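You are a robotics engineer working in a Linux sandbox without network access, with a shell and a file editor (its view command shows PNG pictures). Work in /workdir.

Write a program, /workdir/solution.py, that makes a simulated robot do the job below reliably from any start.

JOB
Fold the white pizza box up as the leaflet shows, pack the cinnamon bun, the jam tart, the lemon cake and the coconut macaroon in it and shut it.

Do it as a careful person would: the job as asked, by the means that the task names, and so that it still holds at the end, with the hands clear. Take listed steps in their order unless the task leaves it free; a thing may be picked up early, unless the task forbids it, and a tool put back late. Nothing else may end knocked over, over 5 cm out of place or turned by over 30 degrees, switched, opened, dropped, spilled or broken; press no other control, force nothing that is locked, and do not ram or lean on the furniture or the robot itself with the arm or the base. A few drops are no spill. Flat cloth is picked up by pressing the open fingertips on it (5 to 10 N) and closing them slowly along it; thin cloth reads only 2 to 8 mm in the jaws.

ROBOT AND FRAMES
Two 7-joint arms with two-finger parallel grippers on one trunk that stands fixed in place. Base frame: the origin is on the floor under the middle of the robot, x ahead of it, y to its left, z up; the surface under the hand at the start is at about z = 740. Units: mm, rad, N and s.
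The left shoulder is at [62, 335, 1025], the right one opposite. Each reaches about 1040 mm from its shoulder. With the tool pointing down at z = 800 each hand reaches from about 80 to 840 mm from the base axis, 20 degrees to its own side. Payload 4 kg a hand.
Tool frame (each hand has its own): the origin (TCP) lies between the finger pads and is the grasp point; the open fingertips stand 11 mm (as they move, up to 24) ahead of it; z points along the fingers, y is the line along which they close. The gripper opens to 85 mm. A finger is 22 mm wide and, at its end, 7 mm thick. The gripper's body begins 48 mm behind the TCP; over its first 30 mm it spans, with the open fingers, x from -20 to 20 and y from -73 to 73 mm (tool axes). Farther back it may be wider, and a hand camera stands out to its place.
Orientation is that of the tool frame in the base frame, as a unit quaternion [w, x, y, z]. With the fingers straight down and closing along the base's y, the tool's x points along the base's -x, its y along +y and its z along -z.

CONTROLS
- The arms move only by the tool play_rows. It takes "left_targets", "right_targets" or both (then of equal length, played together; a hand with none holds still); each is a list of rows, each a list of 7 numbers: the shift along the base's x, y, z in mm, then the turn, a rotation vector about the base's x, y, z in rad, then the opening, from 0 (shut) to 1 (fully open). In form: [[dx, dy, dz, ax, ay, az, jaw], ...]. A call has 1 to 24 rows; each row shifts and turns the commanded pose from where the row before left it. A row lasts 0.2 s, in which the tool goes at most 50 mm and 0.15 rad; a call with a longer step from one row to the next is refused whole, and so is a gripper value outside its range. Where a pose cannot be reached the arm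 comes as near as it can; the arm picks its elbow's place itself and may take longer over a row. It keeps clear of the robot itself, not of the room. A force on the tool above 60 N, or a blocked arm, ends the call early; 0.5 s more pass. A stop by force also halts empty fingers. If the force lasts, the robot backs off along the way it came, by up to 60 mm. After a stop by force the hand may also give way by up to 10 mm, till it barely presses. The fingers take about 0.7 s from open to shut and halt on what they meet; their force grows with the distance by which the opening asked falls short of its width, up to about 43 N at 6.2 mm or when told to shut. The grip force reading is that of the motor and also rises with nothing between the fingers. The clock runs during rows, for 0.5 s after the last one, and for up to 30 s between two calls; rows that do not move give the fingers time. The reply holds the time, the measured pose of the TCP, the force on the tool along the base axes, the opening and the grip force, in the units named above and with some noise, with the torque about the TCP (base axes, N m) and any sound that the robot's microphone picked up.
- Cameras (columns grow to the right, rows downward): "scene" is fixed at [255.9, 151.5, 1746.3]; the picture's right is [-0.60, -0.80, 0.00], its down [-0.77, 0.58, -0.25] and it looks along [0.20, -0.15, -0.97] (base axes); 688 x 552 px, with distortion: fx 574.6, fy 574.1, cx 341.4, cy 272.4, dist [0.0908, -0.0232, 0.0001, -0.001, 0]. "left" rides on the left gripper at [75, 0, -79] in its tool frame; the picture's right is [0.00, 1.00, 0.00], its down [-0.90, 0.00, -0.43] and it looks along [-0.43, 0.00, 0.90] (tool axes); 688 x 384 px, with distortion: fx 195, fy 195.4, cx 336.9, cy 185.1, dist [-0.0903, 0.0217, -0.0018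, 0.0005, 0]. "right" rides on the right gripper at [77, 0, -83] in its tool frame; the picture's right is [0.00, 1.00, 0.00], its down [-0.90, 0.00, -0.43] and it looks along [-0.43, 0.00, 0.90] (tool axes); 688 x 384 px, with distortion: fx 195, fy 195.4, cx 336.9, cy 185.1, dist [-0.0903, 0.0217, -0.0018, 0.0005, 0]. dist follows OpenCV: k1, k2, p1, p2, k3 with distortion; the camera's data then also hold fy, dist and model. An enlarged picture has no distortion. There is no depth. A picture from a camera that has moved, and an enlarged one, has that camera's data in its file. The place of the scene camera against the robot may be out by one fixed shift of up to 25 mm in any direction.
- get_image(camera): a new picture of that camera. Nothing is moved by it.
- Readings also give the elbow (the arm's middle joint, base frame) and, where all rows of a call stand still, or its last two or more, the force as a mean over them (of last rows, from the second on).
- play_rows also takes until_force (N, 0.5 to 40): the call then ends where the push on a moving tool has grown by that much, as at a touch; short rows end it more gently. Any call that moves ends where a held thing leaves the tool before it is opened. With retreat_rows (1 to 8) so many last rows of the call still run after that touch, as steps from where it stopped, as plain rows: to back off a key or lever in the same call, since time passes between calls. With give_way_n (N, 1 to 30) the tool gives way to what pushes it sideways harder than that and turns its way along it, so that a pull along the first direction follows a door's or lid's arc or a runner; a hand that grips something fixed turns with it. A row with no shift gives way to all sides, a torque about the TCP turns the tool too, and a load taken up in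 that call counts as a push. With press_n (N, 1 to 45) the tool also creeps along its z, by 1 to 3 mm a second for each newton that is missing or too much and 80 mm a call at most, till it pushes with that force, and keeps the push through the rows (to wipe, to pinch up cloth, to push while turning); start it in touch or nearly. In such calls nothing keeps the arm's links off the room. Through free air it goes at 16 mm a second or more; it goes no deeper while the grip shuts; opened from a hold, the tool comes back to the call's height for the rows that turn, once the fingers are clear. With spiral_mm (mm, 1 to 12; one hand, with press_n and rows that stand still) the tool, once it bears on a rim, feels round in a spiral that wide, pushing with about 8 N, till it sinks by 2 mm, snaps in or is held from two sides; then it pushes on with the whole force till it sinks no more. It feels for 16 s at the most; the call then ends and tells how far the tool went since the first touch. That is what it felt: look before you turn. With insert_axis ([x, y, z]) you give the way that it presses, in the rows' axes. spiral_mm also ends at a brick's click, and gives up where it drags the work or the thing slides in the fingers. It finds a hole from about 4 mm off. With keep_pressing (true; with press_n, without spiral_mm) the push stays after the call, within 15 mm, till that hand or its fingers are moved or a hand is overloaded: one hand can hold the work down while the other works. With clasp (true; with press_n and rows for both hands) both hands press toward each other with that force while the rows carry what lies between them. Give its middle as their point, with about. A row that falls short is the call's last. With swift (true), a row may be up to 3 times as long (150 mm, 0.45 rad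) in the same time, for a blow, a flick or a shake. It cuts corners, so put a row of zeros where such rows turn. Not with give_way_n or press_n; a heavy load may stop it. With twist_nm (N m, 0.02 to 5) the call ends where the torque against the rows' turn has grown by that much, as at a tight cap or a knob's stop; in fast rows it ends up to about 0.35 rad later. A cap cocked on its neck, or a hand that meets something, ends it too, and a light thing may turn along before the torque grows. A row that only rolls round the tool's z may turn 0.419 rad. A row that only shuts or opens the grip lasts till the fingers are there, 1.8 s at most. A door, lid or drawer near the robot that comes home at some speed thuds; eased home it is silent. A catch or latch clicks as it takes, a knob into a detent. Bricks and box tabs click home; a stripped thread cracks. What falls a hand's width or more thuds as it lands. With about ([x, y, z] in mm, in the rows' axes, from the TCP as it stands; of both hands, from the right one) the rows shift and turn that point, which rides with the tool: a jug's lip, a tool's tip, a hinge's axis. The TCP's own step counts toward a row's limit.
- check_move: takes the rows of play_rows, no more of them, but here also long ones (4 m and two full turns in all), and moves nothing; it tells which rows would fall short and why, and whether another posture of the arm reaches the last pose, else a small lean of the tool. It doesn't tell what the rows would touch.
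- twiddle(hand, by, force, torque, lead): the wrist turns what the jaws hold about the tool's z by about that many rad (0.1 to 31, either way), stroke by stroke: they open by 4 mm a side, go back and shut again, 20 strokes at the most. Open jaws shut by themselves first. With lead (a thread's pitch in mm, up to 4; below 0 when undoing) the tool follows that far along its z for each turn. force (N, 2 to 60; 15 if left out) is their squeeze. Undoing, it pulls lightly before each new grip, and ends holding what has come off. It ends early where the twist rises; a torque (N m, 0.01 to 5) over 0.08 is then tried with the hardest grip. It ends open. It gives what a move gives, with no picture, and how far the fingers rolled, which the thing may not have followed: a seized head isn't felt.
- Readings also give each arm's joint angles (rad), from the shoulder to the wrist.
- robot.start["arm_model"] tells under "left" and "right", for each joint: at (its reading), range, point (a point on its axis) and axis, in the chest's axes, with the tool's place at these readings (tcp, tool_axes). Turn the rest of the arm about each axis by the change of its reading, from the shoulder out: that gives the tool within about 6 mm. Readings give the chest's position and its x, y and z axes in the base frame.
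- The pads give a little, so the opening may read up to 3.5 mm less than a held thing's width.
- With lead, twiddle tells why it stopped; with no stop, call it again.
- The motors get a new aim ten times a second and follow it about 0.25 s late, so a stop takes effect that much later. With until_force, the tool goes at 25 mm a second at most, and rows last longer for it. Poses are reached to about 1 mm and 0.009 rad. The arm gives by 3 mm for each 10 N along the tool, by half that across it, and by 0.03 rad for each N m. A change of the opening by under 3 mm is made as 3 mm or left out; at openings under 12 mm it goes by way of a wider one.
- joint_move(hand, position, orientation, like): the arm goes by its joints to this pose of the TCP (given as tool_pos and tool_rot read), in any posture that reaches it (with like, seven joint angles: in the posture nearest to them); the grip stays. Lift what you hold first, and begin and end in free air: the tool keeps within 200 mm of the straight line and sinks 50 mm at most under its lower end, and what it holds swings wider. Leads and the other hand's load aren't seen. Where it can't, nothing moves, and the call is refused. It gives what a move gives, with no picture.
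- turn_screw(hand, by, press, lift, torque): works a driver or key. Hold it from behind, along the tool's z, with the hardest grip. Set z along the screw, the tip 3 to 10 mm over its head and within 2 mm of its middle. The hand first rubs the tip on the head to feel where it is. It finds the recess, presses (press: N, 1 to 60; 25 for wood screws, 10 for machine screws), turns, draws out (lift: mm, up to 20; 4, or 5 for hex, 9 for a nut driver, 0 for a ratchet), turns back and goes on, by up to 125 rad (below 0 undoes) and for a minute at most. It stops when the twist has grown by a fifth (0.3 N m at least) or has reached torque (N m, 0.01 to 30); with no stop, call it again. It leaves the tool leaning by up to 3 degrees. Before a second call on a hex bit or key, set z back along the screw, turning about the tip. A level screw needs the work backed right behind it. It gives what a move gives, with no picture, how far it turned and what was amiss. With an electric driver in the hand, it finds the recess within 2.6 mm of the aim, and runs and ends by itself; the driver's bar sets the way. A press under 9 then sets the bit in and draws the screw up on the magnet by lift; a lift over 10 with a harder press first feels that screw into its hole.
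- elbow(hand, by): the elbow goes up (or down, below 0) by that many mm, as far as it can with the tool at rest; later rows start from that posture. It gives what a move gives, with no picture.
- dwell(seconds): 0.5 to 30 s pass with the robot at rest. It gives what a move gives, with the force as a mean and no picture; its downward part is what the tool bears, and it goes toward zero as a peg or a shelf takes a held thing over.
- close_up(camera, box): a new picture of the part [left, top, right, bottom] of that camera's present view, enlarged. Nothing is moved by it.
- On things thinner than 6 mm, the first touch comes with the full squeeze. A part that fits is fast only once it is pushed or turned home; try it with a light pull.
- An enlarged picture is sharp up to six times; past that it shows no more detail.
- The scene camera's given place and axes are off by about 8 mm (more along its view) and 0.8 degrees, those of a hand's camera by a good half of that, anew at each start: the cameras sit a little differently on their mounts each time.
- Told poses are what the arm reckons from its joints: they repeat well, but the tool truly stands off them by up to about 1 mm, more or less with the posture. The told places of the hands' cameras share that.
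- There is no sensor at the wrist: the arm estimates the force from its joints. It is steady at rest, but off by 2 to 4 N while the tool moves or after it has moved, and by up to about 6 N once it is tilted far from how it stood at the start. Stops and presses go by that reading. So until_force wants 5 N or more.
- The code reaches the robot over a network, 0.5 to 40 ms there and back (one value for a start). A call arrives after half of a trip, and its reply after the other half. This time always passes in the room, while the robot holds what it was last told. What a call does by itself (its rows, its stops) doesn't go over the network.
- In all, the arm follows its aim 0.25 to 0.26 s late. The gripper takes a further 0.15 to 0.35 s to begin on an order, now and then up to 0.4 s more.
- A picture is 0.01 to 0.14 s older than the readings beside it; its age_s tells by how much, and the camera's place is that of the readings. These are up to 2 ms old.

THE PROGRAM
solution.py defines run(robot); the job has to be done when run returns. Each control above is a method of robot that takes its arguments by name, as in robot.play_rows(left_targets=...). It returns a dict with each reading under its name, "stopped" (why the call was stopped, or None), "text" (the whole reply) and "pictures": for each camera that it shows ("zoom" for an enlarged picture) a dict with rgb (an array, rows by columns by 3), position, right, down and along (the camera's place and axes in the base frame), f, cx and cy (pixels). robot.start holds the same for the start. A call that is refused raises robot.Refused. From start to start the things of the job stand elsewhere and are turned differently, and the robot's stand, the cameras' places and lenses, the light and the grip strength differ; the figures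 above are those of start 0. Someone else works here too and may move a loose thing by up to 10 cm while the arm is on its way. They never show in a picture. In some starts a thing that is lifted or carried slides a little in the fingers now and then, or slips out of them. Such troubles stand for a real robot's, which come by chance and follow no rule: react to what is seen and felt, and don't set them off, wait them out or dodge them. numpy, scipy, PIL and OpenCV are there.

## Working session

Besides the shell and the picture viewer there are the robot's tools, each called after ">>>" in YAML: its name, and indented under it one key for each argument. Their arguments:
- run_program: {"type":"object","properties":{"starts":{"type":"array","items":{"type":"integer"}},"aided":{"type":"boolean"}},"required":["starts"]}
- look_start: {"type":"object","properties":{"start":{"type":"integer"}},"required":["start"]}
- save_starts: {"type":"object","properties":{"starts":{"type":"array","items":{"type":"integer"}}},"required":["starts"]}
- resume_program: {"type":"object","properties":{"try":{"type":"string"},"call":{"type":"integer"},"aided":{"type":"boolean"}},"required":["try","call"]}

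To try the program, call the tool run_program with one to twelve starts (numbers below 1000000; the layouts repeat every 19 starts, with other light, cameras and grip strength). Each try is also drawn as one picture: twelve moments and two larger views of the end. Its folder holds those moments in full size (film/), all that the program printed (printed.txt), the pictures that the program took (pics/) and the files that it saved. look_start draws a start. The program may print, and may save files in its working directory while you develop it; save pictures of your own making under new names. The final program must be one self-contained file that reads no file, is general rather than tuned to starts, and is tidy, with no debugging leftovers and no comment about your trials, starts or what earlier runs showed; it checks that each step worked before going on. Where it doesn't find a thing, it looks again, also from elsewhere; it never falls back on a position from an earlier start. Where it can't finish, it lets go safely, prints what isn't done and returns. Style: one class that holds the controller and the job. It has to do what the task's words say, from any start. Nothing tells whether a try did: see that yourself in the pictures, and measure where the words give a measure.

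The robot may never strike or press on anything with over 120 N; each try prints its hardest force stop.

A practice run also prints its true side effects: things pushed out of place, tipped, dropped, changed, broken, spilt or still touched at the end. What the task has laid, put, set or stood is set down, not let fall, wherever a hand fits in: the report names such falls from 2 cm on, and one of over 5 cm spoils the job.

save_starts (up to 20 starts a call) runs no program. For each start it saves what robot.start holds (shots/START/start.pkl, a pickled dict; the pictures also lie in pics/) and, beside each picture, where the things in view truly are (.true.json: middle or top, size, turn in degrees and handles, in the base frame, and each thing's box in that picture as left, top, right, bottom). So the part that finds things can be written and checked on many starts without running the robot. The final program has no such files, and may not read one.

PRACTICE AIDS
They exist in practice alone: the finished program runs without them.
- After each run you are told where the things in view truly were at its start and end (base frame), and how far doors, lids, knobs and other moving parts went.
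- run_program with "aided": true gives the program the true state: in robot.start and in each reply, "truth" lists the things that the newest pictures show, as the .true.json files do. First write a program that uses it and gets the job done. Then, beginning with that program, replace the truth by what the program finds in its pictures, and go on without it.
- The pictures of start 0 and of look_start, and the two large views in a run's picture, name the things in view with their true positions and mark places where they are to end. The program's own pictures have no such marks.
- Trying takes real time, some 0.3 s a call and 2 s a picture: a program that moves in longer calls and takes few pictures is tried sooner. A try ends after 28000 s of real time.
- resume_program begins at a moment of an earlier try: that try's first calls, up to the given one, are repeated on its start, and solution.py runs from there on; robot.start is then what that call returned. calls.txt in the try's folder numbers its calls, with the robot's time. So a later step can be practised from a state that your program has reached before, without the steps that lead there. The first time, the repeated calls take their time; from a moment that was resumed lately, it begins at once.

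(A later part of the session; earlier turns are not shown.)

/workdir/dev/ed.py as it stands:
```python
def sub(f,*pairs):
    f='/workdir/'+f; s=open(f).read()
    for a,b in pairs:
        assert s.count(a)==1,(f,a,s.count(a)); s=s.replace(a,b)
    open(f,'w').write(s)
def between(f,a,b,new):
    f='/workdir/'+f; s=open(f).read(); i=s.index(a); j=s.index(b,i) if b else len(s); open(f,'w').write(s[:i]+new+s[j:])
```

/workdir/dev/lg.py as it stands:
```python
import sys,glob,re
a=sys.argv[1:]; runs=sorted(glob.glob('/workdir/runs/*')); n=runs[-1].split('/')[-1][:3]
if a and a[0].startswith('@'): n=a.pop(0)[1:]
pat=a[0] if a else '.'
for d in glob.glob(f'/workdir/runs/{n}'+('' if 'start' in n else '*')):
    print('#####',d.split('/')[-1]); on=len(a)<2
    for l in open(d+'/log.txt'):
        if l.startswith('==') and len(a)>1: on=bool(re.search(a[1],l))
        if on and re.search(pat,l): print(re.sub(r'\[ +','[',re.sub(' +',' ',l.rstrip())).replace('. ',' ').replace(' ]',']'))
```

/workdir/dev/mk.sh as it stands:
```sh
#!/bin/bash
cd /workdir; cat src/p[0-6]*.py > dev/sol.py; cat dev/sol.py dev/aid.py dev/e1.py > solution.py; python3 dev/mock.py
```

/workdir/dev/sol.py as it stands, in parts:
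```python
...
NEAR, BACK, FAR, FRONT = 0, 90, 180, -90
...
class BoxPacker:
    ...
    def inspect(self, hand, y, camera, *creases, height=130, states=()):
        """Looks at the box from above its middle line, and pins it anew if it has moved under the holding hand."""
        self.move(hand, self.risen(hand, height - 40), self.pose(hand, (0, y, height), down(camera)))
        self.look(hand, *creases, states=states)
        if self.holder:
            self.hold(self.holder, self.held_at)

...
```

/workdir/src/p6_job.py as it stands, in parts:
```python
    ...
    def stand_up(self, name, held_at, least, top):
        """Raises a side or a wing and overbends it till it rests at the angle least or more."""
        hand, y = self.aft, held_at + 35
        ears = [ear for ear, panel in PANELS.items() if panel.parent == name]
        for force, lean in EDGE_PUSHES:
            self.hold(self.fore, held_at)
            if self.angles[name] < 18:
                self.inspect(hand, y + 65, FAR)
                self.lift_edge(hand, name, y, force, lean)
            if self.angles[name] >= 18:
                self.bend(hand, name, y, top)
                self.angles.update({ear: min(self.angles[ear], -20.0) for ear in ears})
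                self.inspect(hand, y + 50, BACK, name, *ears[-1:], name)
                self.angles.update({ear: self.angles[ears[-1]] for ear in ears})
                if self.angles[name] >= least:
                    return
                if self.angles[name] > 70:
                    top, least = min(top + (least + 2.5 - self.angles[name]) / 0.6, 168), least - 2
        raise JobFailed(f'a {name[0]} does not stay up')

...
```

```bash
cd /workdir && python3 - <<'E'
import sys; sys.path.insert(0,'dev')
from ed import *
sub('src/p6_job.py',
('''                self.angles.update({ear: min(self.angles[ear], -20.0) for ear in ears})
                self.inspect(hand, y + 50, BACK, name, *ears[-1:], name)
''','''                states = [{**self.angles, **dict.fromkeys(ears, splay)} for splay in (-15.0, -42.0) if ears]
                self.inspect(hand, y + 50, BACK, name, *ears[-1:], name, states=states)
'''))
E
bash dev/mk.sh
```

```text
real 23 sim 982.8000000000013 719 169
```

>>> run_program:
  starts: [3012,3013,3014,3015,3016,3017,3018,3019,3020]
  aided: true

```text
start 3012: the program ran to its end; ended at 914 s after 513 calls; force stops 0; side effects: none; picture: runs/091_start3012/film.png
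truly, at the start (base frame, mm): white pizza box middle [452.0, -223.0, 741.0], turned -167.0 degrees; cinnamon bun middle [360.0, 138.0, 759.0], turned -54.0 degrees; white pizza box inside top [452.0, -224.0, 743.0], turned -167.0 degrees; jam tart middle [410.0, 70.0, 759.0], turned 26.0 degrees; lemon cake middle [428.0, 187.0, 760.0], turned 106.0 degrees; coconut macaroon middle [477.0, 120.0, 761.0], turned -174.0 degrees; white pizza box left side middle [551.0, -200.0, 741.0], turned to -0.0 degrees (shut 90.0, open 0.0); white pizza box back wall middle [476.0, -326.0, 741.0], turned to -0.0 degrees (shut 90.0, open 0.0); white pizza box left back ear middle [574.0, -303.0, 741.0], turned to 0.0 degrees (shut 90.0, open 0.0); white pizza box front wall middle [428.0, -119.0, 741.0], turned to -0.0 degrees (shut 90.0, open 0.0); white pizza box left front ear middle [526.0, -95.0, 741.0], turned to -0.0 degrees (shut 90.0, open 0.0); white pizza box right side middle [353.0, -245.0, 741.0], turned to -0.0 degrees (shut 90.0, open 0.0); white pizza box wall top middle [422.0, -92.0, 741.0], turned to -0.0 degrees (shut 90.0, open 0.0); white pizza box right back ear middle [377.0, -348.0, 741.0], turned to 0.0 degrees (shut 90.0, open 0.0); white pizza box inner wall middle [416.0, -65.0, 741.0], turned to 0.0 degrees (shut 90.0, open 0.0); white pizza box right front ear middle [330.0, -140.0, 741.0], turned to -0.0 degrees (shut 90.0, open 0.0)
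truly, at the end (base frame, mm): white pizza box middle [479.0, -99.0, 741.0], turned -180.0 degrees; cinnamon bun middle [507.0, -129.0, 753.0], turned -54.0 degrees; white pizza box inside top [479.0, -101.0, 743.0], turned -180.0 degrees; jam tart middle [452.0, -73.0, 753.0], turned 26.0 degrees; lemon cake middle [452.0, -130.0, 754.0], turned 111.0 degrees; coconut macaroon middle [508.0, -73.0, 755.0], turned -175.0 degrees; white pizza box right back ear middle [431.0, -177.0, 766.0], turned to 92.7 degrees (shut 90.0, open 0.0); white pizza box back wall middle [480.0, -182.0, 766.0], turned to 87.8 degrees (shut 90.0, open 0.0); white pizza box left back ear middle [529.0, -176.0, 766.0], turned to 93.0 degrees (shut 90.0, open 0.0); white pizza box lid middle [480.0, -106.0, 790.0], turned to 92.6 degrees (shut 90.0, open 0.0)
truly, parts that move: white pizza box left side turns from 90 (shut) to 0 (open) degrees: -0 at the start, -0 to 159 on the way, 90.3 at the end; white pizza box back wall turns from 90 (shut) to 0 (open) degrees: -0 at the start, -0.2 to 90.7 on the way, 87.8 at the end; white pizza box left back ear turns from 90 (shut) to 0 (open) degrees: 0 at the start, -72.6 to 159.5 on the way, 93 at the end; white pizza box front wall turns from 90 (shut) to 0 (open) degrees: -0 at the start, -0 to 91.2 on the way, 89.4 at the end; white pizza box left front ear turns from 90 (shut) to 0 (open) degrees: -0 at the start, -72.6 to 151.7 on the way, 89.6 at the end; white pizza box right side turns from 90 (shut) to 0 (open) degrees: -0 at the start, -0 to 159.7 on the way, 90.3 at the end; white pizza box wall top turns from 90 (shut) to 0 (open) degrees: -0 at the start, -0 to 98.3 on the way, 91.1 at the end; white pizza box right back ear turns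 from 90 (shut) to 0 (open) degrees: 0 at the start, -74.8 to 164.3 on the way, 92.7 at the end

start 3013: the program ran to its end; ended at 921 s after 521 calls; force stops 0; side effects: none; picture: runs/091_start3013/film.png
truly, at the start (base frame, mm): white pizza box middle [561.0, -197.0, 741.0], turned -146.0 degrees; cinnamon bun middle [639.0, 41.0, 759.0], turned -1.0 degrees; white pizza box inside top [562.0, -199.0, 743.0], turned -146.0 degrees; jam tart middle [723.0, 39.0, 759.0], turned 79.0 degrees; lemon cake middle [641.0, 125.0, 760.0], turned 159.0 degrees; coconut macaroon middle [725.0, 123.0, 761.0], turned -121.0 degrees; white pizza box right front ear middle [417.0, -165.0, 741.0], turned to -0.0 degrees (shut 90.0, open 0.0); white pizza box front wall middle [502.0, -109.0, 741.0], turned to -0.0 degrees (shut 90.0, open 0.0); white pizza box wall top middle [486.0, -86.0, 741.0], turned to -0.0 degrees (shut 90.0, open 0.0); white pizza box right side middle [477.0, -254.0, 741.0], turned to -0.0 degrees (shut 90.0, open 0.0); white pizza box inner wall middle [471.0, -63.0, 741.0], turned to 0.0 degrees (shut 90.0, open 0.0); white pizza box left front ear middle [585.0, -51.0, 741.0], turned to -0.0 degrees (shut 90.0, open 0.0); white pizza box right back ear middle [537.0, -341.0, 741.0], turned to 0.0 degrees (shut 90.0, open 0.0); white pizza box left side middle [645.0, -140.0, 741.0], turned to -0.0 degrees (shut 90.0, open 0.0); white pizza box back wall middle [621.0, -285.0, 741.0], turned to -0.0 degrees (shut 90.0, open 0.0); small cake board middle [682.0, 82.0, 744.0], turned 179.0 degrees
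truly, at the end (base frame, mm): white pizza box middle [519.0, -113.0, 741.0], turned -173.0 degrees; cinnamon bun middle [551.0, -140.0, 753.0], turned -1.0 degrees; white pizza box inside top [519.0, -115.0, 743.0], turned -173.0 degrees; jam tart middle [489.0, -91.0, 753.0], turned 77.0 degrees; lemon cake middle [495.0, -145.0, 754.0], turned 157.0 degrees; coconut macaroon middle [544.0, -84.0, 755.0], turned -121.0 degrees; white pizza box right back ear middle [480.0, -196.0, 766.0], turned to 90.6 degrees (shut 90.0, open 0.0); white pizza box back wall middle [529.0, -195.0, 766.0], turned to 87.4 degrees (shut 90.0, open 0.0); white pizza box left back ear middle [577.0, -185.0, 766.0], turned to 90.1 degrees (shut 90.0, open 0.0); white pizza box right lid wing middle [450.0, -125.0, 773.0], turned to 94.7 degrees (shut 90.0, open 0.0); white pizza box right side middle [443.0, -122.0, 766.0], turned to 90.2 degrees (shut 90.0, open 0.0); white pizza box lid middle [520.0, -120.0, 792.0], turned to 91.4 degrees (shut 90.0, open 0.0)
truly, parts that move: white pizza box right front ear turns from 90 (shut) to 0 (open) degrees: -0 at the start, -75.8 to 147.2 on the way, 89.6 at the end; white pizza box front wall turns from 90 (shut) to 0 (open) degrees: -0 at the start, -0 to 91 on the way, 89.4 at the end; white pizza box wall top turns from 90 (shut) to 0 (open) degrees: -0 at the start, -3.6 to 98.2 on the way, 86.2 at the end; white pizza box right side turns from 90 (shut) to 0 (open) degrees: -0 at the start, -0 to 160 on the way, 90.2 at the end; white pizza box inner wall turns from 90 (shut) to 0 (open) degrees: 0 at the start, 0 to 108.4 on the way, 93 at the end; white pizza box left front ear turns from 90 (shut) to 0 (open) degrees: -0 at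 the start, -74.7 to 144.2 on the way, 89.6 at the end; white pizza box right back ear turns from 90 (shut) to 0 (open) degrees: 0 at the start, -75.7 to 161 on the way, 90.6 at the end; white pizza box left side turns from 90 (shut) to 0 (open) degrees: -0 at the start, -0 to 159.7 on the way, 90.1 at the end

start 3014: the program ran to its end; ended at 975 s after 566 calls; force stops 0; side effects: none; picture: runs/091_start3014/film.png
truly, at the start (base frame, mm): white pizza box middle [518.0, -2.0, 741.0], turned -166.0 degrees; cinnamon bun middle [597.0, 335.0, 759.0], turned -111.0 degrees; white pizza box inside top [518.0, -4.0, 743.0], turned -166.0 degrees; jam tart middle [567.0, 257.0, 759.0], turned -31.0 degrees; lemon cake middle [675.0, 305.0, 760.0], turned 49.0 degrees; coconut macaroon middle [645.0, 227.0, 761.0], turned 129.0 degrees; white pizza box back wall middle [544.0, -105.0, 741.0], turned to -0.0 degrees (shut 90.0, open 0.0); white pizza box right back ear middle [446.0, -130.0, 741.0], turned to 0.0 degrees (shut 90.0, open 0.0); white pizza box left back ear middle [642.0, -80.0, 741.0], turned to 0.0 degrees (shut 90.0, open 0.0); white pizza box lid middle [569.0, -203.0, 741.0], turned to 0.0 degrees (shut 90.0, open 0.0); white pizza box right side middle [420.0, -28.0, 741.0], turned to -0.0 degrees (shut 90.0, open 0.0); white pizza box left side middle [616.0, 23.0, 741.0], turned to -0.0 degrees (shut 90.0, open 0.0); white pizza box right lid wing middle [482.0, -229.0, 741.0], turned to 0.0 degrees (shut 90.0, open 0.0); white pizza box left lid wing middle [658.0, -184.0, 741.0], turned to 0.0 degrees (shut 90.0, open 0.0); white pizza box front wall middle [491.0, 100.0, 741.0], turned to -0.0 degrees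 (shut 90.0, open 0.0); small cake board middle [621.0, 281.0, 744.0], turned 69.0 degrees
truly, at the end (base frame, mm): white pizza box middle [512.0, -55.0, 741.0], turned -179.0 degrees; cinnamon bun middle [541.0, -85.0, 753.0], turned -173.0 degrees; white pizza box inside top [512.0, -57.0, 743.0], turned -179.0 degrees; jam tart middle [484.0, -30.0, 753.0], turned -30.0 degrees; lemon cake middle [484.0, -84.0, 754.0], turned 49.0 degrees; coconut macaroon middle [537.0, -27.0, 755.0], turned 128.0 degrees; small cake board middle [621.0, 281.0, 744.0], turned 69.0 degrees; white pizza box right back ear middle [464.0, -133.0, 766.0], turned to 90.9 degrees (shut 90.0, open 0.0); white pizza box back wall middle [513.0, -138.0, 766.0], turned to 87.4 degrees (shut 90.0, open 0.0)
truly, parts that move: white pizza box back wall turns from 90 (shut) to 0 (open) degrees: -0 at the start, -0.4 to 90.5 on the way, 87.4 at the end; white pizza box right back ear turns from 90 (shut) to 0 (open) degrees: 0 at the start, -76.7 to 163.5 on the way, 90.9 at the end; white pizza box left back ear turns from 90 (shut) to 0 (open) degrees: 0 at the start, -74.3 to 159.1 on the way, 90.1 at the end; white pizza box lid turns from 90 (shut) to 0 (open) degrees: 0 at the start, -1.5 to 90.7 on the way, 90.7 at the end; white pizza box right side turns from 90 (shut) to 0 (open) degrees: -0 at the start, -0 to 160.3 on the way, 89.9 at the end; white pizza box left side turns from 90 (shut) to 0 (open) degrees: -0 at the start, -0 to 159.6 on the way, 89.9 at the end; white pizza box right lid wing turns from 90 (shut) to 0 (open) degrees: 0 at the start, 0 to 162.2 on the way, 94.5 at the end; white pizza box left lid wing turns from 90 (shut) to 0 (open) degrees: 0 at the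 start, 0 to 168.3 on the way, 98.4 at the end

start 3015: the program ran to its end; ended at 908 s after 514 calls; force stops 0; side effects: none; picture: runs/091_start3015/film.png
truly, at the start (base frame, mm): white pizza box middle [550.0, -164.0, 741.0], turned -172.0 degrees; cinnamon bun middle [370.0, 208.0, 759.0], turned -26.0 degrees; white pizza box inside top [551.0, -165.0, 743.0], turned -172.0 degrees; jam tart middle [445.0, 171.0, 759.0], turned 54.0 degrees; lemon cake middle [407.0, 283.0, 760.0], turned 134.0 degrees; coconut macaroon middle [483.0, 246.0, 761.0], turned -146.0 degrees; white pizza box front wall middle [535.0, -59.0, 741.0], turned to -0.0 degrees (shut 90.0, open 0.0); white pizza box right side middle [450.0, -178.0, 741.0], turned to -0.0 degrees (shut 90.0, open 0.0); white pizza box wall top middle [531.0, -31.0, 741.0], turned to -0.0 degrees (shut 90.0, open 0.0); white pizza box right front ear middle [435.0, -72.0, 741.0], turned to -0.0 degrees (shut 90.0, open 0.0); white pizza box inner wall middle [527.0, -4.0, 741.0], turned to 0.0 degrees (shut 90.0, open 0.0); white pizza box left side middle [650.0, -149.0, 741.0], turned to -0.0 degrees (shut 90.0, open 0.0); white pizza box left front ear middle [635.0, -43.0, 741.0], turned to -0.0 degrees (shut 90.0, open 0.0); white pizza box back wall middle [565.0, -269.0, 741.0], turned to -0.0 degrees (shut 90.0, open 0.0); small cake board middle [426.0, 227.0, 744.0], turned 154.0 degrees; white pizza box right back ear middle [465.0, -283.0, 741.0], turned to 0.0 degrees (shut 90.0, open 0.0)
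truly, at the end (base frame, mm): white pizza box middle [495.0, 4.0, 741.0], turned 180.0 degrees; cinnamon bun middle [524.0, -26.0, 753.0], turned -28.0 degrees; white pizza box inside top [495.0, 2.0, 743.0], turned 180.0 degrees; jam tart middle [468.0, 30.0, 753.0], turned 54.0 degrees; lemon cake middle [467.0, -24.0, 754.0], turned 133.0 degrees; coconut macaroon middle [524.0, 31.0, 755.0], turned -147.0 degrees; small cake board middle [426.0, 227.0, 744.0], turned 154.0 degrees
truly, parts that move: white pizza box front wall turns from 90 (shut) to 0 (open) degrees: -0 at the start, -0 to 91.1 on the way, 89.4 at the end; white pizza box right side turns from 90 (shut) to 0 (open) degrees: -0 at the start, -0 to 160.5 on the way, 90.3 at the end; white pizza box wall top turns from 90 (shut) to 0 (open) degrees: -0 at the start, -2 to 98.2 on the way, 86.5 at the end; white pizza box right front ear turns from 90 (shut) to 0 (open) degrees: -0 at the start, -77.5 to 146.2 on the way, 89.6 at the end; white pizza box inner wall turns from 90 (shut) to 0 (open) degrees: 0 at the start, 0 to 109.1 on the way, 92.6 at the end; white pizza box left side turns from 90 (shut) to 0 (open) degrees: -0 at the start, -0 to 159.8 on the way, 91 at the end; white pizza box left front ear turns from 90 (shut) to 0 (open) degrees: -0 at the start, -75 to 150.7 on the way, 89.6 at the end; white pizza box back wall turns from 90 (shut) to 0 (open) degrees: -0 at the start, -0.1 to 90.9 on the way, 88.7 at the end

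start 3016: the program ran to its end; ended at 942 s after 527 calls; force stops 0; side effects: none; picture: runs/091_start3016/film.png
truly, at the start (base frame, mm): white pizza box middle [611.0, -271.0, 741.0], turned -155.0 degrees; cinnamon bun middle [539.0, 165.0, 759.0], turned -165.0 degrees; white pizza box inside top [612.0, -272.0, 743.0], turned -155.0 degrees; jam tart middle [457.0, 143.0, 759.0], turned -85.0 degrees; lemon cake middle [560.0, 83.0, 760.0], turned -5.0 degrees; coconut macaroon middle [478.0, 62.0, 761.0], turned 75.0 degrees; white pizza box right front ear middle [474.0, -217.0, 742.0], turned to 0.0 degrees (shut 90.0, open 0.0); white pizza box front wall middle [566.0, -175.0, 742.0], turned to 0.0 degrees (shut 90.0, open 0.0); white pizza box wall top middle [554.0, -150.0, 742.0], turned to 0.0 degrees (shut 90.0, open 0.0); white pizza box inner wall middle [542.0, -125.0, 742.0], turned to 0.0 degrees (shut 90.0, open 0.0); small cake board middle [508.0, 113.0, 744.0], turned 15.0 degrees; white pizza box right side middle [520.0, -314.0, 741.0], turned to 0.0 degrees (shut 90.0, open 0.0); white pizza box left front ear middle [656.0, -130.0, 741.0], turned to -0.0 degrees (shut 90.0, open 0.0); white pizza box left side middle [703.0, -227.0, 741.0], turned to 0.0 degrees (shut 90.0, open 0.0); white pizza box right back ear middle [566.0, -410.0, 741.0], turned to 0.0 degrees (shut 90.0, open 0.0); white pizza box back wall middle [657.0, -367.0, 742.0], turned to 0.1 degrees (shut 90.0, open 0.0)
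truly, at the end (base frame, mm): white pizza box middle [527.0, -114.0, 741.0], turned -176.0 degrees; cinnamon bun middle [558.0, -143.0, 753.0], turned -170.0 degrees; white pizza box inside top [528.0, -116.0, 743.0], turned -176.0 degrees; jam tart middle [498.0, -91.0, 753.0], turned -86.0 degrees; lemon cake middle [503.0, -146.0, 754.0], turned -5.0 degrees; coconut macaroon middle [554.0, -86.0, 755.0], turned 75.0 degrees; white pizza box right back ear middle [484.0, -194.0, 766.0], turned to 92.1 degrees (shut 90.0, open 0.0); white pizza box back wall middle [533.0, -196.0, 766.0], turned to 87.6 degrees (shut 90.0, open 0.0); white pizza box left back ear middle [581.0, -188.0, 766.0], turned to 92.1 degrees (shut 90.0, open 0.0); white pizza box right lid wing middle [457.0, -122.0, 772.0], turned to 93.4 degrees (shut 90.0, open 0.0)
truly, parts that move: white pizza box right front ear turns from 90 (shut) to 0 (open) degrees: 0 at the start, -75.5 to 149.6 on the way, 89.6 at the end; white pizza box front wall turns from 90 (shut) to 0 (open) degrees: 0 at the start, 0 to 91.1 on the way, 89.4 at the end; white pizza box wall top turns from 90 (shut) to 0 (open) degrees: 0 at the start, -2.1 to 98.1 on the way, 86.6 at the end; white pizza box inner wall turns from 90 (shut) to 0 (open) degrees: 0 at the start, 0 to 109.1 on the way, 92.5 at the end; white pizza box right side turns from 90 (shut) to 0 (open) degrees: 0 at the start, 0 to 159.9 on the way, 90.8 at the end; white pizza box left front ear turns from 90 (shut) to 0 (open) degrees: -0 at the start, -73.3 to 147.9 on the way, 89.6 at the end; white pizza box left side turns from 90 (shut) to 0 (open) degrees: 0 at the start, 0 to 159.3 on the way, 90.3 at the end; white pizza box right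 back ear turns from 90 (shut) to 0 (open) degrees: 0 at the start, -75.4 to 163.7 on the way, 92.1 at the end

start 3017: the program ran to its end; ended at 1116 s after 677 calls; force stops 0; side effects: none; picture: runs/091_start3017/film.png
truly, at the start (base frame, mm): white pizza box middle [619.0, -294.0, 742.0], turned -160.0 degrees; cinnamon bun middle [533.0, -10.0, 759.0], turned 90.0 degrees; white pizza box inside top [619.0, -295.0, 743.0], turned -160.0 degrees; jam tart middle [533.0, 74.0, 759.0], turned 170.0 degrees; lemon cake middle [449.0, -11.0, 760.0], turned -110.0 degrees; coconut macaroon middle [449.0, 73.0, 761.0], turned -30.0 degrees; white pizza box right front ear middle [487.0, -227.0, 742.0], turned to -0.0 degrees (shut 90.0, open 0.0); white pizza box right side middle [524.0, -328.0, 742.0], turned to 0.0 degrees (shut 90.0, open 0.0); white pizza box front wall middle [583.0, -194.0, 742.0], turned to -0.0 degrees (shut 90.0, open 0.0); small cake board middle [491.0, 31.0, 744.0], turned -90.0 degrees; white pizza box wall top middle [573.0, -167.0, 742.0], turned to 0.0 degrees (shut 90.0, open 0.0); white pizza box inner wall middle [564.0, -141.0, 742.0], turned to 0.0 degrees (shut 90.0, open 0.0); white pizza box right back ear middle [560.0, -427.0, 742.0], turned to 0.0 degrees (shut 90.0, open 0.0); white pizza box back wall middle [655.0, -393.0, 742.0], turned to 0.2 degrees (shut 90.0, open 0.0); white pizza box left front ear middle [677.0, -158.0, 742.0], turned to -0.0 degrees (shut 90.0, open 0.0); white pizza box left side middle [714.0, -259.0, 742.0], turned to 0.0 degrees (shut 90.0, open 0.0)
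truly, at the end (base frame, mm): white pizza box middle [479.0, -191.0, 741.0], turned -173.0 degrees; cinnamon bun middle [510.0, -221.0, 753.0], turned 92.0 degrees; white pizza box inside top [479.0, -192.0, 743.0], turned -173.0 degrees; jam tart middle [447.0, -169.0, 753.0], turned 167.0 degrees; lemon cake middle [455.0, -224.0, 754.0], turned -110.0 degrees; coconut macaroon middle [503.0, -161.0, 755.0], turned -28.0 degrees; white pizza box right back ear middle [440.0, -272.0, 766.0], turned to 94.0 degrees (shut 90.0, open 0.0); white pizza box back wall middle [489.0, -272.0, 766.0], turned to 87.8 degrees (shut 90.0, open 0.0); white pizza box left back ear middle [537.0, -260.0, 766.0], turned to 93.8 degrees (shut 90.0, open 0.0); white pizza box right lid wing middle [410.0, -203.0, 773.0], turned to 96.6 degrees (shut 90.0, open 0.0); white pizza box lid middle [480.0, -197.0, 792.0], turned to 91.1 degrees (shut 90.0, open 0.0); white pizza box right side middle [403.0, -200.0, 766.0], turned to 90.0 degrees (shut 90.0, open 0.0); white pizza box left lid wing middle [549.0, -185.0, 773.0], turned to 97.1 degrees (shut 90.0, open 0.0); white pizza box left side middle [555.0, -181.0, 766.0], turned to 89.7 degrees (shut 90.0, open 0.0); white pizza box wall top middle [469.0, -113.0, 791.0], turned to 82.5 degrees (shut 90.0, open 0.0); white pizza box lid flap middle [470.0, -121.0, 773.0], turned to 88.5 degrees (shut 90.0, open 0.0)
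truly, parts that move: white pizza box right front ear turns from 90 (shut) to 0 (open) degrees: -0 at the start, -77.9 to 148 on the way, 89.6 at the end; white pizza box right side turns from 90 (shut) to 0 (open) degrees: 0 at the start, 0 to 160.7 on the way, 90 at the end; white pizza box front wall turns from 90 (shut) to 0 (open) degrees: -0 at the start, -0 to 91.6 on the way, 89.5 at the end; white pizza box wall top turns from 90 (shut) to 0 (open) degrees: 0 at the start, 0 to 98.4 on the way, 82.5 at the end; white pizza box inner wall turns from 90 (shut) to 0 (open) degrees: 0 at the start, -5.2 to 109.3 on the way, 96.5 at the end; white pizza box right back ear turns from 90 (shut) to 0 (open) degrees: 0 at the start, -77.9 to 168.6 on the way, 94 at the end; white pizza box back wall turns from 90 (shut) to 0 (open) degrees: 0.2 at the start, -1.4 to 90.8 on the way, 87.8 at the end; white pizza box left front ear turns from 90 (shut) to 0 (open) degrees: -0 at the start, -57.4 to 149.8 on the way, 89.6 at the end

start 3018: the program ran to its end; ended at 908 s after 513 calls; force stops 0; side effects: none; picture: runs/091_start3018/film.png
truly, at the start (base frame, mm): white pizza box middle [328.0, -187.0, 741.0], turned -154.0 degrees; cinnamon bun middle [423.0, 121.0, 759.0], turned 115.0 degrees; white pizza box inside top [328.0, -188.0, 743.0], turned -154.0 degrees; jam tart middle [387.0, 197.0, 759.0], turned -165.0 degrees; lemon cake middle [347.0, 85.0, 760.0], turned -85.0 degrees; coconut macaroon middle [311.0, 161.0, 761.0], turned -5.0 degrees; white pizza box left lid wing middle [501.0, -337.0, 741.0], turned to 0.0 degrees (shut 90.0, open 0.0); white pizza box lid middle [418.0, -373.0, 741.0], turned to 0.0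 degrees (shut 90.0, open 0.0); white pizza box left back ear middle [465.0, -238.0, 741.0], turned to 0.0 degrees (shut 90.0, open 0.0); white pizza box lid flap middle [460.0, -460.0, 741.0], turned to 0.0 degrees (shut 90.0, open 0.0); white pizza box back wall middle [374.0, -282.0, 741.0], turned to -0.0 degrees (shut 90.0, open 0.0); white pizza box right lid wing middle [337.0, -416.0, 741.0], turned to 0.0 degrees (shut 90.0, open 0.0); white pizza box left side middle [419.0, -143.0, 741.0], turned to -0.0 degrees (shut 90.0, open 0.0); white pizza box right back ear middle [283.0, -326.0, 741.0], turned to 0.0 degrees (shut 90.0, open 0.0); small cake board middle [367.0, 141.0, 744.0], turned -65.0 degrees; small red t-shirt middle [673.0, -551.0, 772.0], its own corners (two of the hem, then the upper outer ends) [[594.0, -555.0, 741.0], [666.0, -547.0, 741.0], [722.0, -649.0, 741.0], [618.0, -474.0, 741.0]], the middle of its top edge [757.0, -573.0, 745.0], 20% lying open
truly, at the end (base frame, mm): white pizza box middle [413.0, -220.0, 741.0], turned -168.0 degrees; cinnamon bun middle [448.0, -247.0, 753.0], turned 25.0 degrees; white pizza box inside top [413.0, -222.0, 743.0], turned -168.0 degrees; jam tart middle [381.0, -203.0, 753.0], turned -165.0 degrees; lemon cake middle [391.0, -256.0, 754.0], turned -84.0 degrees; coconut macaroon middle [435.0, -190.0, 755.0], turned -5.0 degrees; white pizza box right back ear middle [380.0, -304.0, 766.0], turned to 96.5 degrees (shut 90.0, open 0.0); white pizza box back wall middle [430.0, -301.0, 766.0], turned to 88.1 degrees (shut 90.0, open 0.0); white pizza box left back ear middle [476.0, -283.0, 766.0], turned to 96.2 degrees (shut 90.0, open 0.0); white pizza box lid middle [414.0, -226.0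, 792.0], turned to 90.4 degrees (shut 90.0, open 0.0); white pizza box right lid wing middle [344.0, -237.0, 774.0], turned to 94.5 degrees (shut 90.0, open 0.0); white pizza box right side middle [338.0, -236.0, 766.0], turned to 90.4 degrees (shut 90.0, open 0.0); white pizza box left lid wing middle [482.0, -209.0, 774.0], turned to 96.5 degrees (shut 90.0, open 0.0); small red t-shirt middle [673.0, -550.0, 772.0], its own corners (two of the hem, then the upper outer ends) [[594.0, -555.0, 741.0], [666.0, -547.0, 741.0], [722.0, -649.0, 741.0], [618.0, -474.0, 741.0]], the middle of its top edge [757.0, -573.0, 745.0], 20% lying open; white pizza box left side middle [488.0, -204.0, 766.0], turned to 90.1 degrees (shut 90.0, open 0.0); white pizza box wall top middle [397.0, -143.0, 791.0], turned to 84.2 degrees (shut 90.0, open 0.0)
truly, parts that move: white pizza box left lid wing turns from 90 (shut) to 0 (open) degrees: 0 at the start, 0 to 165 on the way, 96.5 at the end; white pizza box lid turns from 90 (shut) to 0 (open) degrees: 0 at the start, -1.5 to 90.4 on the way, 90.4 at the end; white pizza box left back ear turns from 90 (shut) to 0 (open) degrees: 0 at the start, -73.4 to 170.5 on the way, 96.2 at the end; white pizza box lid flap turns from 90 (shut) to 0 (open) degrees: 0 at the start, -1.7 to 109.9 on the way, 89.1 at the end; white pizza box back wall turns from 90 (shut) to 0 (open) degrees: -0 at the start, -0.1 to 90.9 on the way, 88.1 at the end; white pizza box right lid wing turns from 90 (shut) to 0 (open) degrees: 0 at the start, 0 to 161.7 on the way, 94.5 at the end; white pizza box left side turns from 90 (shut) to 0 (open) degrees: -0 at the start, -0 to 159.3 on the way, 90.1 at the end; white pizza box right back ear turns from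 90 (shut) to 0 (open) degrees: 0 at the start, -77.9 to 171.6 on the way, 96.5 at the end

start 3019: the program ran to its end; ended at 875 s after 500 calls; force stops 0; side effects: none; picture: runs/091_start3019/film.png
truly, at the start (base frame, mm): white pizza box middle [426.0, -72.0, 741.0], turned 155.0 degrees; cinnamon bun middle [354.0, 301.0, 759.0], turned -57.0 degrees; white pizza box inside top [425.0, -74.0, 743.0], turned 155.0 degrees; jam tart middle [399.0, 231.0, 759.0], turned 23.0 degrees; lemon cake middle [425.0, 347.0, 760.0], turned 103.0 degrees; coconut macaroon middle [470.0, 276.0, 761.0], turned -177.0 degrees; white pizza box front wall middle [471.0, 25.0, 741.0], turned to -0.0 degrees (shut 90.0, open 0.0); white pizza box wall top middle [482.0, 50.0, 741.0], turned to -0.0 degrees (shut 90.0, open 0.0); white pizza box left side middle [518.0, -114.0, 741.0], turned to -0.0 degrees (shut 90.0, open 0.0); white pizza box left front ear middle [563.0, -17.0, 741.0], turned to -0.0 degrees (shut 90.0, open 0.0); white pizza box inner wall middle [494.0, 75.0, 741.0], turned to 0.0 degrees (shut 90.0, open 0.0); white pizza box right side middle [334.0, -30.0, 741.0], turned to -0.0 degrees (shut 90.0, open 0.0); white pizza box right front ear middle [379.0, 68.0, 741.0], turned to -0.0 degrees (shut 90.0, open 0.0); white pizza box back wall middle [382.0, -169.0, 741.0], turned to -0.0 degrees (shut 90.0, open 0.0); white pizza box left back ear middle [474.0, -210.0, 741.0], turned to 0.0 degrees (shut 90.0, open 0.0); small cake board middle [412.0, 289.0, 744.0], turned 123.0 degrees
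truly, at the end (base frame, mm): white pizza box middle [498.0, -45.0, 741.0], turned -178.0 degrees; cinnamon bun middle [528.0, -75.0, 753.0], turned -57.0 degrees; white pizza box inside top [498.0, -47.0, 743.0], turned -178.0 degrees; jam tart middle [469.0, -19.0, 753.0], turned 24.0 degrees; lemon cake middle [471.0, -75.0, 754.0], turned 103.0 degrees; coconut macaroon middle [523.0, -17.0, 755.0], turned -178.0 degrees; small cake board middle [412.0, 289.0, 744.0], turned 123.0 degrees; small red t-shirt middle [723.0, -501.0, 772.0], its own corners (two of the hem, then the upper outer ends) [[644.0, -505.0, 741.0], [716.0, -497.0, 741.0], [772.0, -599.0, 741.0], [668.0, -424.0, 741.0]], the middle of its top edge [807.0, -523.0, 745.0], 20% lying open; white pizza box right back ear middle [452.0, -125.0, 766.0], turned to 90.1 degrees (shut 90.0, open 0.0); white pizza box back wall middle [501.0, -128.0, 766.0], turned to 87.6 degrees (shut 90.0, open 0.0)
truly, parts that move: white pizza box front wall turns from 90 (shut) to 0 (open) degrees: -0 at the start, -0 to 91.6 on the way, 89.4 at the end; white pizza box wall top turns from 90 (shut) to 0 (open) degrees: -0 at the start, -2 to 97.8 on the way, 88.7 at the end; white pizza box left side turns from 90 (shut) to 0 (open) degrees: -0 at the start, -0 to 159 on the way, 90 at the end; white pizza box left front ear turns from 90 (shut) to 0 (open) degrees: -0 at the start, -72.4 to 144.3 on the way, 89.6 at the end; white pizza box inner wall turns from 90 (shut) to 0 (open) degrees: 0 at the start, 0 to 108.8 on the way, 90.5 at the end; white pizza box right side turns from 90 (shut) to 0 (open) degrees: -0 at the start, -0 to 160 on the way, 90.1 at the end; white pizza box right front ear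 turns from 90 (shut) to 0 (open) degrees: -0 at the start, -75.8 to 150 on the way, 89.6 at the end; white pizza box back wall turns from 90 (shut) to 0 (open) degrees: -0 at the start, -0.4 to 90.5 on the way, 87.6 at the end

start 3020: the program ran to its end; ended at 931 s after 514 calls; force stops 0; side effects: none; picture: runs/091_start3020/film.png
truly, at the start (base frame, mm): white pizza box middle [382.0, -202.0, 741.0], turned 11.0 degrees; cinnamon bun middle [509.0, 250.0, 759.0], turned 133.0 degrees; white pizza box inside top [382.0, -201.0, 743.0], turned 11.0 degrees; jam tart middle [452.0, 312.0, 759.0], turned -147.0 degrees; lemon cake middle [448.0, 193.0, 760.0], turned -67.0 degrees; coconut macaroon middle [390.0, 254.0, 761.0], turned 13.0 degrees; white pizza box lid middle [342.0, 1.0, 741.0], turned to 0.0 degrees (shut 90.0, open 0.0); white pizza box back wall middle [362.0, -98.0, 741.0], turned to -0.0 degrees (shut 90.0, open 0.0); white pizza box right lid wing middle [431.0, 22.0, 741.0], turned to 0.0 degrees (shut 90.0, open 0.0); white pizza box right back ear middle [461.0, -79.0, 741.0], turned to 0.0 degrees (shut 90.0, open 0.0); white pizza box left lid wing middle [252.0, -13.0, 741.0], turned to 0.0 degrees (shut 90.0, open 0.0); white pizza box lid flap middle [323.0, 96.0, 741.0], turned to 0.0 degrees (shut 90.0, open 0.0); small cake board middle [450.0, 252.0, 744.0], turned -47.0 degrees; white pizza box left back ear middle [263.0, -118.0, 741.0], turned to 0.0 degrees (shut 90.0, open 0.0); white pizza box right side middle [481.0, -183.0, 741.0], turned to -0.0 degrees (shut 90.0, open 0.0); white pizza box left side middle [283.0, -222.0, 741.0], turned to -0.0 degrees (shut 90.0, open 0.0)
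truly, at the end (base frame, mm): white pizza box middle [413.0, -221.0, 741.0], turned -1.0 degrees; cinnamon bun middle [440.0, -191.0, 753.0], turned 133.0 degrees; white pizza box inside top [413.0, -219.0, 743.0], turned -1.0 degrees; jam tart middle [385.0, -246.0, 753.0], turned -147.0 degrees; lemon cake middle [385.0, -190.0, 754.0], turned -66.0 degrees; coconut macaroon middle [439.0, -245.0, 755.0], turned 13.0 degrees; white pizza box wall top middle [412.0, -299.0, 791.0], turned to 86.0 degrees (shut 90.0, open 0.0); white pizza box lid flap middle [412.0, -291.0, 777.0], turned to 89.3 degrees (shut 90.0, open 0.0); white pizza box front wall middle [412.0, -302.0, 766.0], turned to 89.4 degrees (shut 90.0, open 0.0); white pizza box inner wall middle [412.0, -295.0, 767.0], turned to 93.2 degrees (shut 90.0, open 0.0); white pizza box lid middle [413.0, -214.0, 793.0], turned to 90.0 degrees (shut 90.0, open 0.0); white pizza box left lid wing middle [342.0, -217.0, 775.0], turned to 94.8 degrees (shut 90.0, open 0.0); small cake board middle [450.0, 252.0, 744.0], turned -47.0 degrees; white pizza box right lid wing middle [483.0, -219.0, 775.0], turned to 96.7 degrees (shut 90.0, open 0.0); white pizza box left side middle [336.0, -220.0, 766.0], turned to 90.1 degrees (shut 90.0, open 0.0); white pizza box right side middle [489.0, -222.0, 766.0], turned to 90.3 degrees (shut 90.0, open 0.0)
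truly, parts that move: white pizza box lid turns from 90 (shut) to 0 (open) degrees: 0 at the start, -1.6 to 90 on the way, 90 at the end; white pizza box back wall turns from 90 (shut) to 0 (open) degrees: -0 at the start, -0.5 to 90.7 on the way, 88.2 at the end; white pizza box right lid wing turns from 90 (shut) to 0 (open) degrees: 0 at the start, 0 to 165.4 on the way, 96.7 at the end; white pizza box right back ear turns from 90 (shut) to 0 (open) degrees: 0 at the start, -72 to 162 on the way, 94.6 at the end; white pizza box left lid wing turns from 90 (shut) to 0 (open) degrees: 0 at the start, 0 to 162.1 on the way, 94.8 at the end; white pizza box lid flap turns from 90 (shut) to 0 (open) degrees: 0 at the start, -1.8 to 110.3 on the way, 89.3 at the end; white pizza box left back ear turns from 90 (shut) to 0 (open) degrees: 0 at the start, -75.2 to 172 on the way, 97.5 at the end; white pizza box right side turns from 90 (shut) to 0 (open) degrees: -0 at the start, -0 to 158.9 on the way, 90.3 at the end
```

```bash
cd /workdir && cp dev/final_083.py solution.py; python3 dev/lg.py "FAILED|BAD| ! .*(stopped|reach|thud)|cage|^real|refused| end " | grep -v -E "'pick'|'lower'|'roll_inner'" | cut -c1-170
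```

```text
##### 091_start3018
234 cage l[-43 -79.2 14.6] P[-2 1 -7] w9.2/15.3 box(1.0,-0.5,-0.1) WT70 IW110
513 end box(1.1,-1.3,-0.3) nBE96 fBE96
real 1642 sim 908.4
##### 091_start3016
249 cage l[-42 -77.9 14.1] P[-3 3 -4] w9.6/19.8 box(-0.1,-0.0,-0.2) WT71 IW109
527 end box(1.1,-1.9,0.5) nBE92 fBE92
real 1949 sim 942.0
##### 091_start3015
234 cage l[-44.1 -76.5 14.9] P[-3 -2 -2] w15.1/22.7 box(0.7,-0.8,0.3) WT74 IW96
236 cage l[-46 -78.8 23.4] P[0 3 2] w10.1/14.2 box(0.7,-0.9,0.3) WT69 IW109
514 end box(1.4,-0.7,0.2)
real 1554 sim 907.7
##### 091_start3020
232 cage r[-45.1 -78.4 10.9] P[-5 0 -7] w9.4/18.2 box(-0.7,-0.5,0.4) WT71 IW109
513 see shut 0.73 mv3 LID=83 BW=95 err(0.0,6.5,-0.9) LID-7 BAD
514 end box(-0.0,-6.4,0.9) FL89
real 1625 sim 930.7
##### 091_start3017
303 see crease_inner 0.70 mv3 FW=48 WT=48 err(-0.5,0.5,0.1) FW-4 WT+9 BAD
318 cage l[-43.2 -75.6 13.7] P[-2 1 -6] w17.6/28.5 box(0.4,-1.2,0.0) WT80 IW88
320 cage l[-45.5 -77.3 23.4] P[1 -1 -2] w14.8/25.3 box(0.4,-1.2,0.0) WT78 IW91
322 cage l[-45.3 -77.5 13.1] P[0 1 -3] w13.6/19.1 box(0.4,-1.5,-0.1) WT71 IW102
324 cage l[-45.2 -79.2 22.4] P[1 6 -2] w10.0/13.0 box(0.5,-1.5,-0.1) WT69 IW109
677 end box(2.2,-1.1,-0.1) FL88
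real 2257 sim 1116.0
##### 091_start3012
237 cage l[-45.5 -77.8 13.9] P[-4 2 -6] w9.1/19.6 box(0.4,0.8,0.0) WT71 IW110
512 see shut 0.77 mv1 LID=86 BW=94 err(-1.4,4.1,0.3) LID-7 BAD
513 end box(1.4,-4.1,-0.0) nBE93 fBE93
real 1579 sim 913.6
##### 091_start3019
230 cage l[-39.5 -78.4 12.1] P[-3 -1 -4] w9.4/16.7 box(-1.0,-0.6,-0.4) WT71 IW109
500 end box(1.0,-0.3,0.1)
real 1509 sim 875.3
##### 091_start3013
236 cage l[-40.5 -73.3 13.6] P[-4 -4 -3] w19.6/24.6 box(-0.1,0.7,-0.1) WT85 IW80
238 cage l[-43.6 -75.6 21.5] P[1 -6 -1] w16.1/23.4 box(0.1,0.6,-0.2) WT80 IW86
240 cage l[-44.8 -74.8 14.7] P[0 -5 -5] w16.8/24.8 box(0.1,0.6,-0.2) WT78 IW90
242 cage l[-43.9 -76.5 21.5] P[0 -4 0] w14.0/17.4 box(0.1,0.7,-0.2) WT74 IW96
244 cage l[-44.6 -78.3 12.9] P[0 -3 -3] w9.2/7.7 box(0.1,0.6,-0.2) WT72 IW108
521 end box(1.1,-0.4,0.2)
real 1534 sim 921.4
##### 091_start3014
261 cage l[-44.7 -78.9 12.5] P[-6 2 -4] w10.4/13.8 box(-0.7,-0.8,-0.0) WT70 IW109
405 see hold NOT-OK 0.16 mv0 err(0.5,-3.6,0.1) FL-8 BAD
566 end box(-0.7,-1.1,-0.6) nBE91
real 1689 sim 975.2
```

```bash
cd /workdir && python3 dev/lg.py @091_start3017 "==|push|^ \||slid|burden" | cut -c1-190; python3 dev/lg.py @091_start3014 . fold_lid | tail -16 | cut -c1-170; for d in runs/09[01]_*; do echo -n "$(grep -c ' push ' $d/log.txt) "; done
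```

```text
##### 091_start3017
== survey call 0 t 0.0
== fold_sides call 30 t 62.6
43 push l[0.3 -31.7 6.6] P[2 0 -27] r[90.1 6 2.8] P[-12 1 -5] w68.8/6.1 box(0.4,-1.1,-0.1)
 |-0 r46 N12 T-5 |1 r47 N10 T0 |5 r46 N11 T1 |10 r46 N11 T4 |15 r46 N9 T5 |28 r39 N0 T0
58 push l[0.9 -31.6 6.5] P[2 0 -28] r[90.4 4.8 2.4] P[-10 1 -6] w68.4/5.8 box(0.6,-0.9,-0.1)
 |-1 r47 N10 T-6 |0 r47 N9 T-1 |6 r47 N9 T1 |10 r46 N9 T3 |15 r45 N9 T5 |28 r40 N1 T0
73 push l[1 -31.2 6.7] P[2 1 -26] r[89.9 4.9 3.3] P[-13 1 -6] w68.8/7.8 box(0.1,-0.8,0.1)
 |-0 r46 N13 T-6 |2 r45 N10 T-0 |6 r44 N12 T1 |12 r44 N11 T3 |16 r44 N12 T4 |31 r36 N1 T1
88 push l[2.5 -31.6 6.9] P[1 1 -26] r[90.8 4 2.3] P[-8 0 -6] w68.0/4.0 box(0.6,-0.9,-0.1)
 |0 r47 N8 T-6 |0 r47 N9 T-1 |5 r47 N9 T1 |10 r47 N8 T3 |14 r47 N7 T4 |26 r42 N1 T1
103 push l[2.7 -31.9 6.7] P[2 1 -26] r[90.4 4.4 4.3] P[-12 0 -7] w68.8/7.1 box(0.5,-1.0,-0.1)
 |0 r47 N12 T-7 |1 r47 N12 T-1 |5 r47 N11 T2 |10 r47 N12 T2 |14 r46 N10 T5 |20 r45 N11 T5 |34 r39 N1 T-0
119 push l[3.1 -31.7 6.6] P[1 2 -24] r[89.7 4.7 2.2] P[-14 -1 -7] w69.2/7.6 box(0.2,-1.0,-0.1) nS2
 |2 r46 N15 T-6 |3 r44 N11 T-1 |9 r43 N11 T3 |15 r42 N12 T3 |20 r42 N12 T5 |26 r40 N11 T6 |37 r41 N13 T7 |49 r42 N16 T8 |62 r44 N14 T8
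141 burden r[19.4 345.9 3.4] P[-5 3 -20] box(0.6,-0.8,-0.1) nS85 nFE-13
145 slid [642 -288.5 204] [482 -278.5 183] l[205.4 -124.3 20.3] P[4 -1 -3] w2.8/25.0 box(147.1,-69.0,-27.8) nS87 nBE-13
154 slid [480.2 -285.6 176.1] [482 -278.5 183] r[71.8 21.8 18.8] P[-2 0 -1] w2.8/24.8 box(-0.8,-8.4,7.0) nS90
157 see slide_box 0.97 mv1 err(-0.5,0.7,0.1)
179 push l[-0 -30.6 6.5] P[-3 1 -32] r[-90.7 5.7 2.3] P[11 0 -9] w68.8/8.5 box(0.7,-0.5,-0.2) nS95 nFE-43 nBE-43
 |-1 r47 N11 T-9 |-1 r47 N13 T-3 |3 r47 N12 T-1 |8 r47 N12 T2 |13 r46 N13 T3 |17 r46 N11 T4 |23 r47 N10 T3 |32 r46 N11 T4 |42 r47 N9 T3 |51 r47 N11 T4 |61 r47 N13 T4
== fold_ears call 202 t 337.9
== fold_front call 255 t 441.0
268 push l[-0.6 -150.5 2.5] P[0 11 -11] w68.4/7.3 r[1.8 30.9 6.7] P[0 -2 -33] box(0.9,-0.5,0.1)
 |-1 r46 N11 T-11 |-1 r46 N11 T-6 |1 r46 N9 T-0 |5 r46 N10 T1 |10 r46 N11 T2 |17 r45 N11 T2 |22 r46 N12 T2 |28 r46 N12 T3 |38 r46 N11 T5 |49 r47 N12 T4 |60 r48 N12 T4
338 slid [483.3 -279.4 181.9] [473.3 -189.4 186] l[11.7 -168.2 19.9] P[2 1 -1] w9.6/18.8 box(8.3,-89.6,4.0) WT83 IW98
341 see slide_box 0.84 mv0 err(-0.4,-0.1,0.1)
== fold_back call 341 t 594.4
354 push l[-0.2 167.7 6.6] P[0 3 -29] r[-1.7 289.6 2.5] P[0 -11 -10] w68.4/7.4 box(0.4,-0.2,-0.0)
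 |-1 r39 N11 T-11 |-1 r39 N13 T-3 |4 r39 N12 T0 |10 r39 N11 T1 |15 r39 N12 T2 |22 r39 N11 T2 |29 r39 N11 T3 |40 r39 N12 T4 |53 r39 N10 T3 |64 r40 N12 T4
== fold_lid call 391 t 671.6
398 push l[-0.6 168.1 6.5] P[2 2 -25] r[78.2 201.5 2.5] P[-11 -1 -10] w68.4/6.3 box(1.1,-0.6,0.1 tilt1) FL62
 |-1 r39 N11 T-10 |-0 r39 N11 T-2 |5 r38 N10 T1 |11 r38 N10 T3 |24 r32 N2 T-0
412 push l[-0.6 167.8 6.6] P[3 2 -28] r[78.1 201.8 2] P[-10 -2 -11] w68.4/6.6 box(0.9,-0.5,0.1 tilt1)
 |-1 r39 N10 T-11 |-1 r39 N10 T-2 |4 r39 N9 T1 |9 r39 N9 T3 |21 r34 N2 T1
426 push l[-0.5 167.9 6.6] P[3 0 -25] r[77.7 201 3] P[-13 -2 -10] w68.8/8.3 box(0.6,-0.6,-0.1 tilt1)
 |-1 r38 N13 T-10 |-0 r38 N12 T-1 |5 r37 N12 T2 |10 r37 N11 T2 |16 r36 N12 T5 |34 r30 N2 T1
441 push l[-0.4 167.9 6.5] P[0 2 -26] r[78 201.7 2] P[-10 0 -11] w68.4/6.5 box(0.6,-0.7,0.1 tilt1)
 |-0 r39 N10 T-11 |-0 r39 N9 T-2 |5 r39 N9 T1 |10 r39 N8 T2 |14 r39 N10 T3 |28 r35 N2 T-0
456 push l[-0.3 167.8 6.5] P[3 2 -27] r[77.8 202.1 4.3] P[-12 0 -13] w68.8/8.0 box(0.8,-0.5,0.1 tilt1)
 |0 r38 N12 T-13 |0 r39 N12 T-4 |5 r38 N11 T0 |10 r38 N12 T2 |16 r38 N12 T4 |31 r32 N3 T-1
471 push l[-0.3 168.4 6.4] P[2 3 -28] r[77.6 201 2.2] P[-14 -2 -13] w69.2/9.0 box(0.3,-0.4,-0.0 tilt1)
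 |-0 r38 N14 T-13 |0 r38 N14 T-3 |4 r38 N12 T0 |10 r37 N14 T3 |17 r37 N13 T5 |23 r37 N11 T6 |37 r37 N12 T6 |50 r37 N14 T7 |63 r38 N14 T7
498 push l[-0.4 168.2 6.7] P[-1 2 -25] r[-77.7 201.6 2.3] P[11 0 -10] w69.6/9.5 box(1.1,-0.4,0.2 tilt2) nW97
 |-1 r38 N10 T-11 |-1 r37 N13 T-5 |1 r36 N14 T-1 |7 r36 N13 T1 |13 r36 N11 T3 |20 r36 N13 T3 |27 r36 N10 T4 |41 r37 N9 T4 |53 r37 N11 T3 |65 r38 N11 T4
== pack_all call 546 t 905.0
== shut call 657 t 1050.8
664 push l[0.8 -91.8 31.5] P[4 1 -1] r[1 19.9 82.4] P[-2 0 -3] box(0.9,0.5,0.1) BW91 LID63
369 see lift_edge 0.79 mv1 err(0.3,0.4,-0.1) IW+5
372 see stand_up 0.79 mv1 err(-0.2,0.6,-0.1) IW+5
376 push l[-1.4 168.7 6.6] P[-3 0 -32] r[-78.4 205.2 1.3] P[10 0 -9] w67.2/5.8 box(0.2,-0.6,0.1 tilt1) fW5
 |0 r39 N10 T-9 |1 r39 N13 T-2 |5 r39 N12 T0 |11 r39 N11 T1 |16 r39 N11 T2 |21 r39 N11 T4 |25 r39 N10 T6 |37 r39 N6 T6 |49 r39 N6 T6 |61 r37 N8 T5
388 see lift_edge 0.86 mv0 err(0.2,0.7,-0.2) IW+5
391 bent r[-45.9 205.8 13.3] P[5 -1 -5] box(-0.2,-0.5,0.2 tilt1) fW168
397 see stand_up 0.80 mv1 fW=100 fW=100 err(-0.6,0.6,-0.2) IW+5
400 see take_end 0.87 mv0 FL=62 err(-0.3,0.6,-0.1) IW+6
402 pinch r[0.3 287.1 11.4] P[3 3 -4] w2.8/29.8 box(0.3,-0.6,0.1 tilt1) FL69 fW98
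405 see hold NOT-OK 0.16 mv0 err(0.5,-3.6,0.1) FL-8 BAD
407 see hold 0.73 mv3 err(1.1,-0.2,-0.0) FL-8
410 hold l[-0.2 -20.8 6.6] P[1 -2 -26] box(-1.0,-0.1,0.0) LID-2
411 hoist l[0.2 -20.5 6.5] P[1 -3 -26] r[1 177.9 185.9] P[3 3 2] w2.8/29.2 box(-0.6,-14.0,-0.3) LID5 FL57
417 see fold_lid 0.76 mv1 BW=10 err(0.2,0.7,0.1)
419 creased r[0.9 33.7 174.8] P[3 -2 -2] box(-0.2,-34.6,-0.2) LID22 FL62
424 see fold_lid 0.68 mv0 BW=42 LID=9 err(-0.1,0.4,0.1)
7 7 7 7 7 7 7 7 11 9 7 7 10 7 7 17 7 7 7 
```

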